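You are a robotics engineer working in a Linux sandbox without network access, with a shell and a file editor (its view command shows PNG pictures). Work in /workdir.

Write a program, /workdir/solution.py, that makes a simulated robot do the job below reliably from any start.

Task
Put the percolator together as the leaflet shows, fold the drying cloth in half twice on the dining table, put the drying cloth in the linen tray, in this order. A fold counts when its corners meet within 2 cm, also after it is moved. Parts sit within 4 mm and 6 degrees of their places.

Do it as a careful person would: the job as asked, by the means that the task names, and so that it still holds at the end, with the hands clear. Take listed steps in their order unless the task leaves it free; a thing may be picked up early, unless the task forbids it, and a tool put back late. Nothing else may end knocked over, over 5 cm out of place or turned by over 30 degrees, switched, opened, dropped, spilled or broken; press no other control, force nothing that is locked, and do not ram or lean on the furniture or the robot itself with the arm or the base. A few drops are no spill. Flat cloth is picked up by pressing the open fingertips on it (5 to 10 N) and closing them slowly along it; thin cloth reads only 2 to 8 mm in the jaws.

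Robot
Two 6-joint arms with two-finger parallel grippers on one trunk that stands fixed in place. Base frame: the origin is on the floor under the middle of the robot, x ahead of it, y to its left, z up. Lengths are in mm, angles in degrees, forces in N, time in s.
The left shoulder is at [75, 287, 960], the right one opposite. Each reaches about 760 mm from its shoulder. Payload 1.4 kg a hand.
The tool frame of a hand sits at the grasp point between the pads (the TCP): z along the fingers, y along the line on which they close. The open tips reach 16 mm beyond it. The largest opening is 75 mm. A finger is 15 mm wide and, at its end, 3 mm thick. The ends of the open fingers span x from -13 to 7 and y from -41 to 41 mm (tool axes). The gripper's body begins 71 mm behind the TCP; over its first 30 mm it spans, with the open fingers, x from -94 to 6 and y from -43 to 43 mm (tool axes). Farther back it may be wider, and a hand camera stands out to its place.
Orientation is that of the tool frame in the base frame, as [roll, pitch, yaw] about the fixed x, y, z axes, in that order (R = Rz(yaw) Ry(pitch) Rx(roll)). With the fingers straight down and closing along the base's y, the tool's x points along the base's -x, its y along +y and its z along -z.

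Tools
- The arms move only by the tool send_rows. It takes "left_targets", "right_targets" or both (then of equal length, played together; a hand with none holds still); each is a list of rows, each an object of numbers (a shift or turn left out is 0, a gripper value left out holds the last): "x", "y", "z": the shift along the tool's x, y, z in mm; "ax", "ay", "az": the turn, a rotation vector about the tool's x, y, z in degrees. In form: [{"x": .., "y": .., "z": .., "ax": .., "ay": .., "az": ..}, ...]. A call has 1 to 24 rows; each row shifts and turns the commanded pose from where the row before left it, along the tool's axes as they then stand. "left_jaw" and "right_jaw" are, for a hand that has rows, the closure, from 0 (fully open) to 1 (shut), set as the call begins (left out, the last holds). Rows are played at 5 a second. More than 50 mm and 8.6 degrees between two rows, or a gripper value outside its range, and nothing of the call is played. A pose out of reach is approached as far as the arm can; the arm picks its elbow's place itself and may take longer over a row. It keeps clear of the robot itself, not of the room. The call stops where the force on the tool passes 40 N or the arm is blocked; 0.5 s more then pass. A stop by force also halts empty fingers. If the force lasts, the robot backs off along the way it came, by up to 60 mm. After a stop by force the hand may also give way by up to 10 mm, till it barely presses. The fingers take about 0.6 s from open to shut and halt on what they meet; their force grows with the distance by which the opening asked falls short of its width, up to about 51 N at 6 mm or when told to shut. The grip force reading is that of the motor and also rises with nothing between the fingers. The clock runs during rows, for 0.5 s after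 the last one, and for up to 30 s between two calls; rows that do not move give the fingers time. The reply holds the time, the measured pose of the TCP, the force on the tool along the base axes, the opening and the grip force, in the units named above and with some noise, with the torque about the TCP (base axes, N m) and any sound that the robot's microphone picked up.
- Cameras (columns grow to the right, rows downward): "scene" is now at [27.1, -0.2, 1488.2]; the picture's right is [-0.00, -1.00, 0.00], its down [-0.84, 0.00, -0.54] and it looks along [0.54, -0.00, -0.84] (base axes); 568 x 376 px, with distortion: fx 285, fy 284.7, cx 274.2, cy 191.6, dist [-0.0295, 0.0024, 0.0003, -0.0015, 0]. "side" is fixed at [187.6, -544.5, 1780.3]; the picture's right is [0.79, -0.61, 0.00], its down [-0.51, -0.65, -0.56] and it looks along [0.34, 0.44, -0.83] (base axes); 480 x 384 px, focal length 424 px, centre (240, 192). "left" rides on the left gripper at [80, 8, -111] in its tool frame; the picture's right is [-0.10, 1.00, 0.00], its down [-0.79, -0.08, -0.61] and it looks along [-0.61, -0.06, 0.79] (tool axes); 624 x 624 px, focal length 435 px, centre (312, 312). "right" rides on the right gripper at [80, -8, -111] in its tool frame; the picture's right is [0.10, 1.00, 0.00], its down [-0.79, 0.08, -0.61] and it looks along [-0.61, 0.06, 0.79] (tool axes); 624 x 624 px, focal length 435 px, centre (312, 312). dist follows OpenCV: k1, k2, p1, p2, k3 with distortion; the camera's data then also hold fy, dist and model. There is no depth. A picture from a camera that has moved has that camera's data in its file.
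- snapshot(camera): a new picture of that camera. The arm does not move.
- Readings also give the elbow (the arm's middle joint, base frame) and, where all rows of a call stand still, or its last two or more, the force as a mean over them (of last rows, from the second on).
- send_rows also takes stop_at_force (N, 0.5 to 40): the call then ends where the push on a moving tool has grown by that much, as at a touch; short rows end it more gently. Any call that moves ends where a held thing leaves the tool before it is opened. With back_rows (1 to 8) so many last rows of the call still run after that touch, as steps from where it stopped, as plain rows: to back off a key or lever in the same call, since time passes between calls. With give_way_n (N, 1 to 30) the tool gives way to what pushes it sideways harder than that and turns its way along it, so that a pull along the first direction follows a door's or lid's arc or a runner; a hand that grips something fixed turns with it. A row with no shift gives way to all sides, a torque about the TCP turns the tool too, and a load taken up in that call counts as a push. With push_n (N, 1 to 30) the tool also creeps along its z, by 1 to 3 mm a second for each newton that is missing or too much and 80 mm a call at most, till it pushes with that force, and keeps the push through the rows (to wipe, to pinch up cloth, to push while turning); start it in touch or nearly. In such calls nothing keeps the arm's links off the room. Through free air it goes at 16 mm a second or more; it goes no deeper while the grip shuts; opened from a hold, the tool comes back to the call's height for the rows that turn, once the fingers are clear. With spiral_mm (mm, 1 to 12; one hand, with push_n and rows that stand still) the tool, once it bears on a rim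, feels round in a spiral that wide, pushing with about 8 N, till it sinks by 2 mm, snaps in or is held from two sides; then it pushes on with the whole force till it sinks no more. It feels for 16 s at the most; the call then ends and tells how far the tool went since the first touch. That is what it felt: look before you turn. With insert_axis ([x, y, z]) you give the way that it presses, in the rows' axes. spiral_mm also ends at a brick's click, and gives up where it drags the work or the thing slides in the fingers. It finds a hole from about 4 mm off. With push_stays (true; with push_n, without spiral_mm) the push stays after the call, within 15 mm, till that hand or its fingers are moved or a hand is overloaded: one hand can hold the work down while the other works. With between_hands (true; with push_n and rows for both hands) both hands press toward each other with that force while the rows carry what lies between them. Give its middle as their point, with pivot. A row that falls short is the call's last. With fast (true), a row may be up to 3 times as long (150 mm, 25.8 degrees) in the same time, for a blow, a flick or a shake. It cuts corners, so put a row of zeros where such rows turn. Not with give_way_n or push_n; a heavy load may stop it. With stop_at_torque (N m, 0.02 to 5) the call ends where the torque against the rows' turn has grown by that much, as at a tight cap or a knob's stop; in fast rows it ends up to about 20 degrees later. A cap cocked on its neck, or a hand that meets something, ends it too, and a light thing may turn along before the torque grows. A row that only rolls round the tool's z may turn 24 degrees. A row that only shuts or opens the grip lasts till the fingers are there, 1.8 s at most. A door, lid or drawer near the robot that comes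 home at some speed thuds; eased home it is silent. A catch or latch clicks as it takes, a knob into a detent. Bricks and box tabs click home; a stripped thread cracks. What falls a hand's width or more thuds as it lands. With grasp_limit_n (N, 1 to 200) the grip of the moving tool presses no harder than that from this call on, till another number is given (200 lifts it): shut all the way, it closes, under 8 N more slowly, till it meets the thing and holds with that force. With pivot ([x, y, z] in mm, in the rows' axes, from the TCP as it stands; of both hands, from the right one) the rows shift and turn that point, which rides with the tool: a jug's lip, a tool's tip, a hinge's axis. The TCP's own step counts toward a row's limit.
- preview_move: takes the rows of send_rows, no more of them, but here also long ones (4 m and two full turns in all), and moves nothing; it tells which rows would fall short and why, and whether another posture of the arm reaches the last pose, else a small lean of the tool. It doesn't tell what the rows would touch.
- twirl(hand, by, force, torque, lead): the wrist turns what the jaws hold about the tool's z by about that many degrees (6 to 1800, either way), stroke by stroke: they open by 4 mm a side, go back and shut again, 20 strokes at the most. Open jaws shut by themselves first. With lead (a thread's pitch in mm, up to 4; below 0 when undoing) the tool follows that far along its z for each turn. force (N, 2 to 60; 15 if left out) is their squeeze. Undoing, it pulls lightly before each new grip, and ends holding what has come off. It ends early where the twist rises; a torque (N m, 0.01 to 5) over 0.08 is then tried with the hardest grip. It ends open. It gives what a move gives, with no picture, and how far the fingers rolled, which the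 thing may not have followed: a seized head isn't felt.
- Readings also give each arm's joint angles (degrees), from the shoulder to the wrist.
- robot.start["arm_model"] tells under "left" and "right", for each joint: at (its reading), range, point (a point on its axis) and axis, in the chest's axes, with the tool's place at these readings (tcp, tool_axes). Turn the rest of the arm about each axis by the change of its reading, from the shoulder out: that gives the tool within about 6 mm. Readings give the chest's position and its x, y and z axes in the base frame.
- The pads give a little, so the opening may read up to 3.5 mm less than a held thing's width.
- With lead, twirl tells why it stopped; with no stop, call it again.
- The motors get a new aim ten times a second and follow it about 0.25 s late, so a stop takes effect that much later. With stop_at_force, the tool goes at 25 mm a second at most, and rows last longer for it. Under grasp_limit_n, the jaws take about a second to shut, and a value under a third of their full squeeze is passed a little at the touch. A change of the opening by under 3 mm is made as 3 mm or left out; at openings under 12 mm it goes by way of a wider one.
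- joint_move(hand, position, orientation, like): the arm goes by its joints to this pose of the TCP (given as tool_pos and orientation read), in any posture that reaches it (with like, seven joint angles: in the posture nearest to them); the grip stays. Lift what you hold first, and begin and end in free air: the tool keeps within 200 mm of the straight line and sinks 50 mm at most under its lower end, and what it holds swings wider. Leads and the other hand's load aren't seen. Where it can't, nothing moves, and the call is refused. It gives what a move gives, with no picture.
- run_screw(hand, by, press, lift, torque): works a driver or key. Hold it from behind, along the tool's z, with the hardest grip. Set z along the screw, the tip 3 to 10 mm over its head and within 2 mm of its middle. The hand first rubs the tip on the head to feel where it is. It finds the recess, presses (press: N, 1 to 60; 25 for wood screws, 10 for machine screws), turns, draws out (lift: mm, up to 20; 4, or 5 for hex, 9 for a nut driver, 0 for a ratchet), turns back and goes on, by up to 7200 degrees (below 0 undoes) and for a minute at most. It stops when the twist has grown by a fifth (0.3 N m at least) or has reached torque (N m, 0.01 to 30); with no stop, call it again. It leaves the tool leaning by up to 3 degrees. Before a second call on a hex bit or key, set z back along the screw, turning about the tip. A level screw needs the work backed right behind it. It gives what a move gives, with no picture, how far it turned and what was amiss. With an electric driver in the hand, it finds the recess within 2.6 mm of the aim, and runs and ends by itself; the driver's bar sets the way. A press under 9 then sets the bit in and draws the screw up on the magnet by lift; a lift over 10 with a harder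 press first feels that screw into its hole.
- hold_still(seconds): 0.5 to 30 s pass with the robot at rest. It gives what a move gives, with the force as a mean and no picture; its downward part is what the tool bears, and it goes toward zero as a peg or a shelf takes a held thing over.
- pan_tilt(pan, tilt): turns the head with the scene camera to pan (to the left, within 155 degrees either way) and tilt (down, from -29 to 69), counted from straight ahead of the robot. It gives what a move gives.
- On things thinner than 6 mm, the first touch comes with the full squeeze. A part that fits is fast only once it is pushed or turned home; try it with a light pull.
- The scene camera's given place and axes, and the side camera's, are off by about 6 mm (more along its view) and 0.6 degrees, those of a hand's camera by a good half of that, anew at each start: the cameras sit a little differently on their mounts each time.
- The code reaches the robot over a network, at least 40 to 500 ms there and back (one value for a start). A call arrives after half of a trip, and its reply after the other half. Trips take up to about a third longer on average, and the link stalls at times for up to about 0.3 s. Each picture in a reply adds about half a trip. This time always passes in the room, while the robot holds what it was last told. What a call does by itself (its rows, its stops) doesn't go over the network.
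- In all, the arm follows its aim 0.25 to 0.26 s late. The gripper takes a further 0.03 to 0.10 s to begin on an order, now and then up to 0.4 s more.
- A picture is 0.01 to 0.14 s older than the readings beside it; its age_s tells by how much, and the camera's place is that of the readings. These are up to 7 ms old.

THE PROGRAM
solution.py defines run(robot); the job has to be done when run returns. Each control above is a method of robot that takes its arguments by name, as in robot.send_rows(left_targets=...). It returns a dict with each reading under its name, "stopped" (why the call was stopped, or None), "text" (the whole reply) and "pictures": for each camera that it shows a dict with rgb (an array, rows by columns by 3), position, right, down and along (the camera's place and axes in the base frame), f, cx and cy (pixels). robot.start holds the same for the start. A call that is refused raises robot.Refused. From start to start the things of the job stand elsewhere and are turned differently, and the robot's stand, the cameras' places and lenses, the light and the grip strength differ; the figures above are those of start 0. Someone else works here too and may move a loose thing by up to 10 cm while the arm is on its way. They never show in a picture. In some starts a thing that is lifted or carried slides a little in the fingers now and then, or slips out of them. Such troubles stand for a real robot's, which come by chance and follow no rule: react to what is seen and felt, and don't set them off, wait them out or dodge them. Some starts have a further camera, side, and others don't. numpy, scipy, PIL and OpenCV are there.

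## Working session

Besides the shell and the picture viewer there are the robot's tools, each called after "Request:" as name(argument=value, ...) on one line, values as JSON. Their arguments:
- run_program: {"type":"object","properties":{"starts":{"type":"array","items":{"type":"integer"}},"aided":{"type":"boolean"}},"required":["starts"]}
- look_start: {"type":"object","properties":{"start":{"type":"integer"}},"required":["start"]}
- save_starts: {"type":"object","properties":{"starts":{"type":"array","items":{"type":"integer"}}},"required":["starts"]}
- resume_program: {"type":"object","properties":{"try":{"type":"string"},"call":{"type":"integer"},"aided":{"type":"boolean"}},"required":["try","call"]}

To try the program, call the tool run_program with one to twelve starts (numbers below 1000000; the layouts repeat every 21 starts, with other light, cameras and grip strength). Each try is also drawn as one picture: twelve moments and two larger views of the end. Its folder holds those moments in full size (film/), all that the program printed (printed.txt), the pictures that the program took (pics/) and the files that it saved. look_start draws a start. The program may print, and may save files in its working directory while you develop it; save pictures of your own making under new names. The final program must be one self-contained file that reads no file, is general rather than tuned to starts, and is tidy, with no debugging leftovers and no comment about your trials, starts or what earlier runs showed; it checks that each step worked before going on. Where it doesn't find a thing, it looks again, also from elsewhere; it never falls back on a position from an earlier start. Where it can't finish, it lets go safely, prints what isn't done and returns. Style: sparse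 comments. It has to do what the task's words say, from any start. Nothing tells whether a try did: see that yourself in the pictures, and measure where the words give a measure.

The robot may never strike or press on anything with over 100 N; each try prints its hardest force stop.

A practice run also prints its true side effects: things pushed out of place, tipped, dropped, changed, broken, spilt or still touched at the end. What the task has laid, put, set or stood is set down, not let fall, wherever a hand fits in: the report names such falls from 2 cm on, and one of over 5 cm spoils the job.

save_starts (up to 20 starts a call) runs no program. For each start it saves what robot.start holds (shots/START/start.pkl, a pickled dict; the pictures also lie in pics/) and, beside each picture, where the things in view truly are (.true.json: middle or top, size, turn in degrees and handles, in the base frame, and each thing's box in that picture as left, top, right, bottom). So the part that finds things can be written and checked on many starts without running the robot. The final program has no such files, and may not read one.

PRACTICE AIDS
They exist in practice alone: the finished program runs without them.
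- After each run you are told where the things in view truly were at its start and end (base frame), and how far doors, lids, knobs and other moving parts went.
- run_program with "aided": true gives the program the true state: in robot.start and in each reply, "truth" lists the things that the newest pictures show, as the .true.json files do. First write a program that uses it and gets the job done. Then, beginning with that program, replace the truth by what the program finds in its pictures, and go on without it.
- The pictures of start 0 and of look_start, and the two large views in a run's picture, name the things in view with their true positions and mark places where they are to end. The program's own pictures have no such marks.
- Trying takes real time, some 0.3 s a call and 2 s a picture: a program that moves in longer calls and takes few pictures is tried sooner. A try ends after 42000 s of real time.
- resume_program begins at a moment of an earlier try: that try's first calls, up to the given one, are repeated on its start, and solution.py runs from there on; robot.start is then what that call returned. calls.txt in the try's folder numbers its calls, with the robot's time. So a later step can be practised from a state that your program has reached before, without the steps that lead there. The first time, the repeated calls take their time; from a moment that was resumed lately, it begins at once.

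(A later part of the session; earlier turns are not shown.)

View /workdir/pics/m.png

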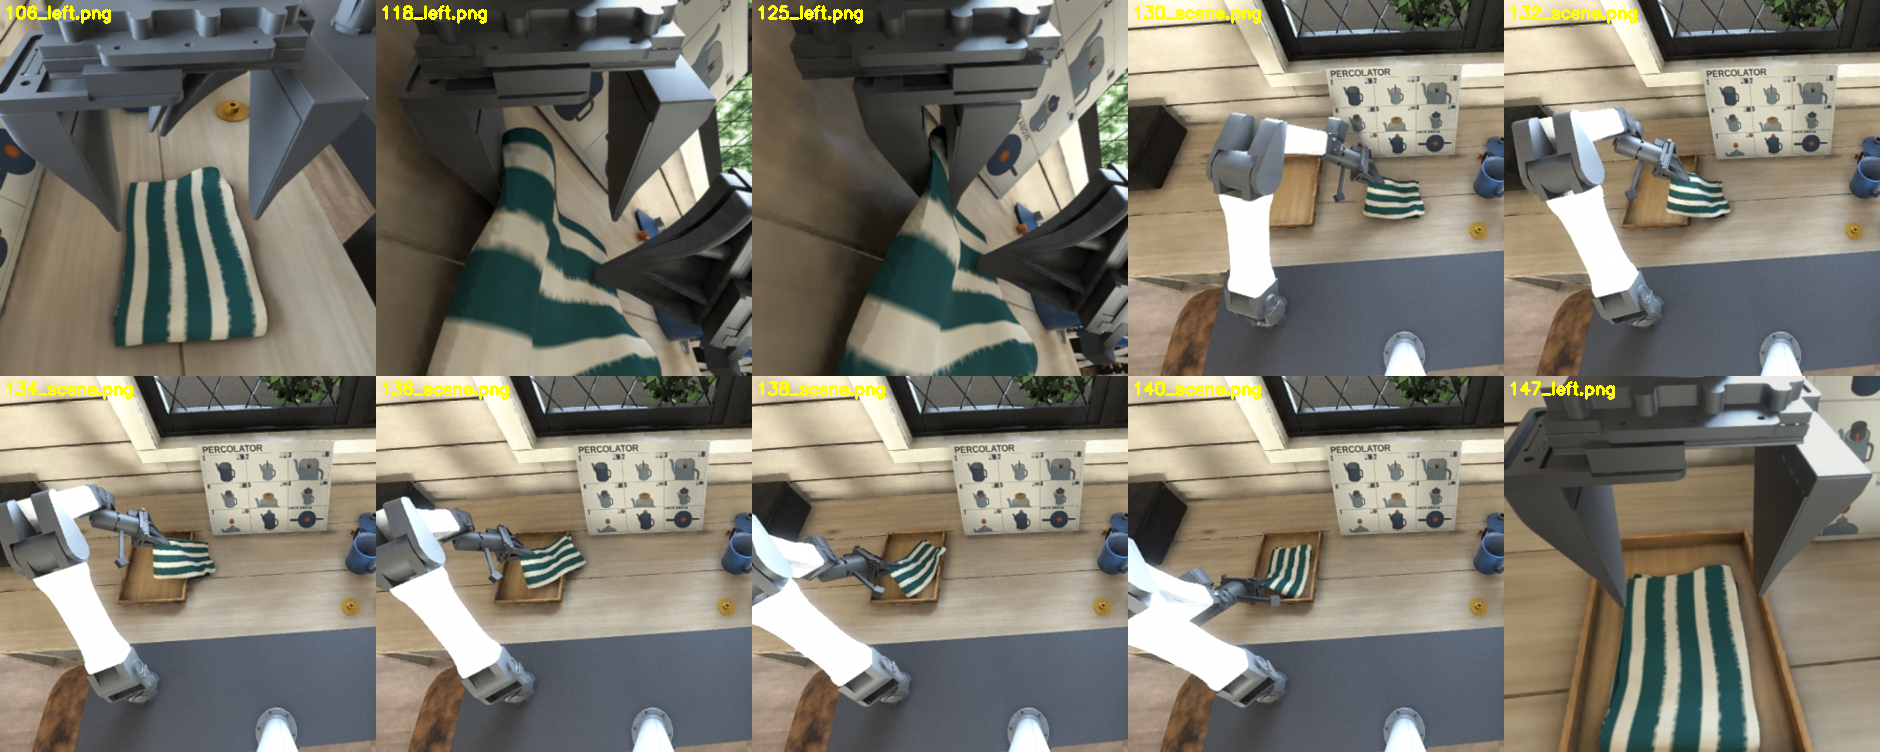

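```bash
cd /workdir && for d in runs/09[345]_*; do echo "== $d"; grep -E "^CORNERS [0-9]+ (strip|turned|held|left off|folded|end)|^held|^lying" $d/log.txt | sed -E 's/^CORNERS [0-9]+ //; s/  */ /g; s/\. / /g; s/\.\]/]/g; s/\[ /[/g; s/, / /g; s/ L \[.*//' | cut -c1-120; done
```

```text
== runs/093_start0
strip [[355 -27 1] [624 -29 1] [495 272 2] [486 273 1]] spread 332
turned [[330 14 1] [594 57 1] [487 112 83] [489 106 82]] spread 267
left off [[321 30 1] [588 85 1] [469 48 18] [470 45 21]] spread 273
folded [[320 30 1] [587 78 1] [471 55 4] [474 57 5]] spread 271
== runs/093_start11
strip [[439 -200 1] [460 -190 1] [468 209 2] [459 202 1]] spread 410
turned [[416 -92 1] [438 -84 1] [427 36 85] [447 31 85]] spread 153
left off [[418 -90 1] [441 -80 1] [428 -90 20] [430 -89 20]] spread 25
folded [[418 -90 1] [441 -80 1] [428 -93 2] [434 -90 4]] spread 25
== runs/093_start12
strip [[472 -54 1] [475 -48 3] [461 353 3] [457 348 1]] spread 407
turned [[440 57 1] [443 62 3] [423 180 84] [428 177 81]] spread 149
left off [[440 57 1] [443 64 3] [444 59 26] [447 60 29]] spread 29
folded [[437 53 1] [440 60 3] [444 49 4] [451 54 6]] spread 15
== runs/093_start13
strip [[464 -260 1] [471 -246 3] [467 146 3] [460 141 1]] spread 406
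turned [[437 -157 1] [445 -143 3] [425 -11 76] [433 -17 75]] spread 165
left off [[434 -158 1] [443 -145 3] [436 -149 20] [437 -150 23]] spread 24
folded [[434 -158 1] [443 -145 3] [437 -153 4] [441 -155 6]] spread 16
== runs/093_start16
strip [[376 -107 1] [642 -83 1] [494 215 3] [491 210 1]] spread 343
turned [[349 -67 1] [604 2 1] [478 37 80] [478 30 80]] spread 264
left off [[336 -36 1] [600 14 1] [479 -25 27] [477 -30 33]] spread 269
folded [[321 -43 1] [587 -47 1] [462 -67 17] [462 -68 19]] spread 266
== runs/093_start2
strip [[470 -138 1] [475 -132 3] [474 269 3] [469 265 1]] spread 407
turned [[441 -24 1] [446 -18 3] [433 98 82] [436 92 82]] spread 147
left off [[442 -24 1] [447 -17 4] [448 -21 21] [449 -24 25]] spread 25
folded [[442 -25 1] [446 -17 3] [444 -27 2] [451 -28 6]] spread 12
== runs/094_start0
== runs/095_start11
strip spread 405 O [467 -208 3] rel [[-6 -5 -2] [-1 400 -1] [-8 394 -2]] 43 [-7 -6 -1]
turned spread 145 O [438 -97 3] rel [[-6 -5 -2] [-18 113 81] [-11 104 83]] 43 [7 -9 2]
lying [438.22 -96.78 750 ] 85.42 hang [-7.04 -92.2 -94.83]
held spread 187 O [437 -93 3] rel [[-5 -9 -2] [6 117 131] [3 116 137]] 43 [-3 -1 6]
held [26 0 -33.5] 2.6 [26.76 6.11 -28.92] [25.76 1.73 -34 ]
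left off spread 33 O [436 -96 3] rel [[-5 -9 -2] [-1 6 24] [0 1 29]] 43 [1 -5 5]
folded spread 13 O [420 -116 3] rel [[-7 -8 -2] [4 -1 1] [5 -6 3]] 43 [1 -5 2]
== runs/095_start13
strip spread 403 O [475 -246 3] rel [[-4 -6 -2] [-18 397 0] [-23 391 -2]] 43 [-5 -6 -2]
turned spread 162 O [448 -139 3] rel [[-5 -5 -2] [-43 114 101] [3 117 97]] 43 [46 3 -4]
lying [449.2 -137.18 750 ] 93.34 hang [-8.03 -83.6 -78.69]
held spread 196 O [448 -138 3] rel [[-4 -5 -2] [-38 120 139] [-32 134 133]] 43 [6 14 -6]
held [6.5 0 -2 ] 2.6 [2.36 3.45 -43.87] [2.29 1.68 -27.59]
left off spread 49 O [460 -150 4] rel [[-5 -5 -3] [-33 -19 31] [-26 -6 23]] 43 [7 13 -8]
folded spread 34 O [449 -170 3] rel [[-5 -4 -2] [-23 -25 -2] [-9 -10 2]] 43 [14 15 4]
== runs/095_start16
strip spread 405 O [503 -191 3] rel [[-1 -5 -2] [-3 400 0] [-8 395 -2]] 43 [-5 -5 -2]
turned spread 150 O [471 -82 3] rel [[-2 -5 -2] [-12 123 76] [-7 116 76]] 43 [5 -7 0]
lying [470.75 -83.19 750 ] 85.76 hang [-1.85 -81.9 -102.92]
held spread 195 O [471 -79 3] rel [[-2 -8 -2] [10 127 124] [8 128 137]] 43 [-2 1 13]
held [30 0 -23] 2.5 [24.05 11.42 -14.08] [24.79 -0.03 -20.58]
left off spread 29 O [471 -79 3] rel [[-2 -8 -2] [-6 7 14] [-5 4 24]] 43 [1 -3 10]
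folded spread 14 O [453 -107 3] rel [[-3 -7 -2] [-1 7 1] [-1 1 3]] 43 [0 -6 2]
== runs/095_start32
strip spread 407 O [465 -215 3] rel [[-3 -8 -2] [1 399 -1] [3 394 -2]] 43 [2 -5 -1]
turned spread 147 O [438 -107 3] rel [[-3 -8 -2] [-16 113 80] [-15 105 82]] 43 [1 -8 2]
lying [435.4 -109.43 750 ] 87.65 hang [-4.61 -91.96 -96.09]
held spread 194 O [438 -105 3] rel [[-3 -9 -2] [-2 119 131] [-4 118 145]] 43 [-2 -1 14]
held [27.5 0 -34.5] 2.5 [24.02 6.54 -26.98] [25.57 -4.77 -35.38]
left off spread 41 O [438 -105 3] rel [[-3 -9 -2] [-9 5 23] [-6 4 37]] 43 [3 -1 14]
folded spread 11 O [435 -109 3] rel [[-3 -9 -2] [-5 1 1] [-2 -7 3]] 43 [3 -8 2]
== runs/095_start34
strip spread 409 O [476 -258 3] rel [[-6 -10 -2] [-4 399 0] [-5 392 -2]] 43 [-1 -7 -2]
turned spread 152 O [452 -151 3] rel [[-6 -10 -2] [-28 118 77] [-23 117 76]] 43 [5 -1 -1]
lying [453.14 -148.65 750 ] 91.26 hang [-9.47 -83.23 -101.44]
held spread 193 O [451 -150 3] rel [[-5 -10 -2] [0 128 129] [0 131 129]] 43 [0 3 0]
held [26 0 -16.5] 2.8 [27.35 2.96 -21.69] [26.29 1.42 -19.34]
left off spread 25 O [451 -151 3] rel [[-5 -10 -2] [-8 -2 19] [-5 0 21]] 43 [3 2 2]
folded spread 12 O [438 -178 3] rel [[-7 -10 -2] [-3 -6 0] [2 -4 2]] 43 [5 2 2]
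== runs/095_start37
strip spread 405 O [495 -189 3] rel [[0 -6 -2] [-5 399 0] [-4 394 -2]] 43 [1 -5 -2]
turned spread 154 O [461 -79 3] rel [[-1 -6 -2] [-10 128 73] [-6 114 76]] 43 [4 -14 3]
lying [459.53 -80.1 750 ] 86.72 hang [-2.52 -80.09 -102.17]
held spread 200 O [461 -77 3] rel [[0 -8 -2] [9 131 124] [3 129 144]] 43 [-6 -2 20]
held [31.5 0 -26.5] 2.6 [26.11 8.97 -11.19] [25.85 -6.77 -25.06]
left off spread 35 O [462 -79 3] rel [[-1 -8 -2] [-6 16 13] [-7 9 28]] 43 [-1 -7 15]
folded spread 23 O [442 -110 3] rel [[-2 -7 -2] [1 16 1] [1 2 1]] 43 [0 -14 0]
```

```bash
cd /workdir && grep -lE "DOUBT|not where" runs/09*/log.txt; grep -E -B8 -A3 "not where" runs/09[012]*/log.txt | cut -c1-200 | head -60; ls runs/092_start29 | grep -vE "pkl|jpg"; tail -5 runs/092_start29/calls.txt; cat runs/092_start29/printed.txt | tail
```

```text
runs/090_start0/log.txt
runs/090_start3/log.txt
runs/090_start7/log.txt
runs/090_start8/log.txt
runs/091_start11/log.txt
runs/091_start12/log.txt
runs/091_start14/log.txt
runs/091_start7/log.txt
runs/091_start8/log.txt
runs/092_start23/log.txt
runs/092_start30/log.txt
runs/093_start12/log.txt
runs/090_start0/log.txt-width 19.8 25.1
runs/090_start0/log.txt-   t 247.3 r [ 376.6 -239.3  796.9] [-2.1 -0.4 -0.1] [-0.1  0.  -0.4] 19.8
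runs/090_start0/log.txt-  v154 right pot:1.00 plate:0.91
runs/090_start0/log.txt-   off [-154.38   19.92] 27.31 tilt [0.09 0.24] F -0.4 hand [ 3.03 -0.15  0.39] [-0.22 -0.28]
runs/090_start0/log.txt-route 4 2 1.7 [20. 20.]
runs/090_start0/log.txt-   t 251.3 r [ 531.  -256.6  926.2] [-2.   1.3 -0.8] [-2.2  0.5 -1.2] 19.8
runs/090_start0/log.txt-  v156 right pot:0.89 cup:0.95 plate:0.89
runs/090_start0/log.txt-   off [0.76 3.14] 157.22 tilt [-0.28 -0.14] F -1.2 hand [ 2.88 -0.24  0.52] [-0.03 -0.54]
runs/090_start0/log.txt:TROUBLE the pot is not where it was
runs/090_start0/log.txt-   t 253.4 r [ 532.7 -254.7  940.3] [-0.7  2.1  3.2] [-0.2 -0.4 -0.6] 19.8
runs/090_start0/log.txt-route 0 0 15.1 [20. 20.]
runs/090_start0/log.txt-   t 255.3 r [ 478.3 -261.   938.6] [2.7 2.3 3.7] [0.3 0.3 0.9] 19.8
--
runs/090_start3/log.txt-width 20.9 21.4
runs/090_start3/log.txt-   t 188.8 r [ 246.3 -167.5  796.9] [-3.9 -1.7 -3.4] [ 0.1  0.  -1.5] 20.9
runs/090_start3/log.txt-  v136 right pot:0.86 plate:0.92
runs/090_start3/log.txt-   off [-181.15   48.94] 27.14 tilt [ 0.56 -0.18] F -1.5 hand [ 3.51 -0.23  0.16] [-0.01 -0.25]
runs/090_start3/log.txt-route 4 2 2.2 [20. 20.]
runs/090_start3/log.txt-   t 192.7 r [ 424.2 -214.3  926.4] [-3.1 -0.6 -0.7] [-0.6  0.3 -0.3] 20.9
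runs/090_start3/log.txt-  v138 right pot:0.88 cup:0.97 plate:0.86
runs/090_start3/log.txt-   off [-1.54  1.59] 157.23 tilt [-0.38  0.01] F -0.3 hand [ 3.18 -0.27  0.48] [-0.12 -0.57]
runs/090_start3/log.txt:TROUBLE the pot is not where it was
runs/090_start3/log.txt-   t 194.4 r [ 425.4 -212.8  935.1] [-1.8  0.  -2. ] [-1.2  0.9 -1. ] 20.9
runs/090_start3/log.txt-route 0 0 10.6 [20. 20.]
runs/090_start3/log.txt-   t 196.1 r [ 370.7 -226.3  933.5] [-0.6  0.7 -1.6] [ 1.3 -0.1  0.3] 20.9
--
runs/090_start7/log.txt-width 16.6 25.5
runs/090_start7/log.txt-   t 147.9 r [ 514.6 -329.1  797.4] [-2.5  1.4 -3.8] [-0.3  0.7  0.4] 16.6
runs/090_start7/log.txt-  v93 right pot:0.83 spring:0.74
runs/090_start7/log.txt-   off [ -5.71 -90.66] 25.7 tilt [ -2.55 -11.16] F 0.4 hand [ 5.95  0.47 -0.12] [-0.7  -2.38]
runs/090_start7/log.txt-route 8 0 0.1 [20.   19.98]
runs/090_start7/log.txt-   t 151.8 r [ 511.7 -236.   929.1] [-3.1  0.7  1.7] [-0.1 -0.8 -0.8] 16.6
runs/090_start7/log.txt-  v95 right pot:0.92 stem:0.37 spring:0.82
runs/090_start7/log.txt-   off [-9.23 -1.33] 157.12 tilt [ 1.46 -0.08] F -0.8 hand [ 6.63 -0.1  -0.12] [0.31 1.52]
runs/090_start7/log.txt:TROUBLE the pot is not where it was
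runs/090_start7/log.txt-   t 153.9 r [ 513.1 -235.3  939.9] [-1.9  1.3  2.2] [-0.4 -1.1 -0.2] 16.6
runs/090_start7/log.txt-route 0 0 12.1 [20. 20.]
runs/090_start7/log.txt-   t 155.5 r [ 484.6 -239.8  934.1] [-1.9  0.9 -0.9] [1.5 0.4 1.1] 16.6
--
runs/090_start7/log.txt-width 21.0 21.0
runs/090_start7/log.txt-   t 407.6 r [ 342.3 -223.7  797.7] [-3.9  1.3 -1.2] [-1.1 -0.7 -0.9] 21.0
runs/090_start7/log.txt-  v269 right pot:0.97 plate:0.96
runs/090_start7/log.txt-   off [-174.54   13.84] 26.91 tilt [0.27 0.17] F -0.9 hand [ 1.61 -0.12  0.05] [-0.25 -0.06]
runs/090_start7/log.txt-route 4 2 0.5 [20.  16.3]
runs/090_start7/log.txt-   t 411.7 r [ 513.8 -232.3  928. ] [-3.1  3.2  1.1] [-1.2  0.8 -0.8] 21.0
runs/090_start7/log.txt-  v271 right pot:0.91 cup:0.96 plate:0.86
runs/090_start7/log.txt-   off [-0.86  6.52] 157.86 tilt [-0.2  -0.05] F -0.8 hand [ 1.12 -0.22  0.53] [ 0.  -0.3]
runs/090_start7/log.txt:TROUBLE the pot is not where it was
runs/090_start7/log.txt-   t 413.9 r [ 514.9 -230.8  939.1] [-2.2  3.5  2. ] [-1.5  0.5 -1.2] 21.0
runs/090_start7/log.txt-route 0 0 9.9 [20. 20.]
runs/090_start7/log.txt-   t 415.7 r [ 457.9 -242.2  934.3] [-2.2  2.  -0.7] [ 1.9  0.1 -0.3] 21.0
--
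runs/090_start8/log.txt-width 20.4 21.6
runs/090_start8/log.txt-   t 209.1 r [ 350.3 -273.2  798. ] [-3.1 -0.4 -4. ] [-0.3 -0.5 -0.6] 20.4
runs/090_start8/log.txt-  v160 right pot:0.53 plate:0.94
runs/090_start8/log.txt-   off [-143.14   22.64] 27.23 tilt [ 0.94 -0.04] F -0.6 hand [ 2.25 -0.26 -0.06] [ 0.48 -0.04]
runs/090_start8/log.txt-route 5 2 0.5 [15.38 20.  ]
runs/090_start8/log.txt-   t 214.4 r [ 483.9 -292.3  926.3] [-2.2 -0.6 -0.9] [-0.7  0.3 -0.4] 20.4
runs/090_start8/log.txt-  v162 right pot:0.93 cup:0.96 plate:0.91
runs/090_start8/log.txt-   off [-6.33  3.48] 155.0 tilt [-0.43 -0.62] F -0.4 hand [ 2.08 -0.28  0.06] [ 0.34 -0.26]
calls.txt
film
film.png
log.txt
pics
printed.txt
solution.py
205 258.1 s send_rows
206 259.5 s send_rows
207 259.6 s snapshot
208 263.1 s send_rows
209 263.1 s snapshot
```

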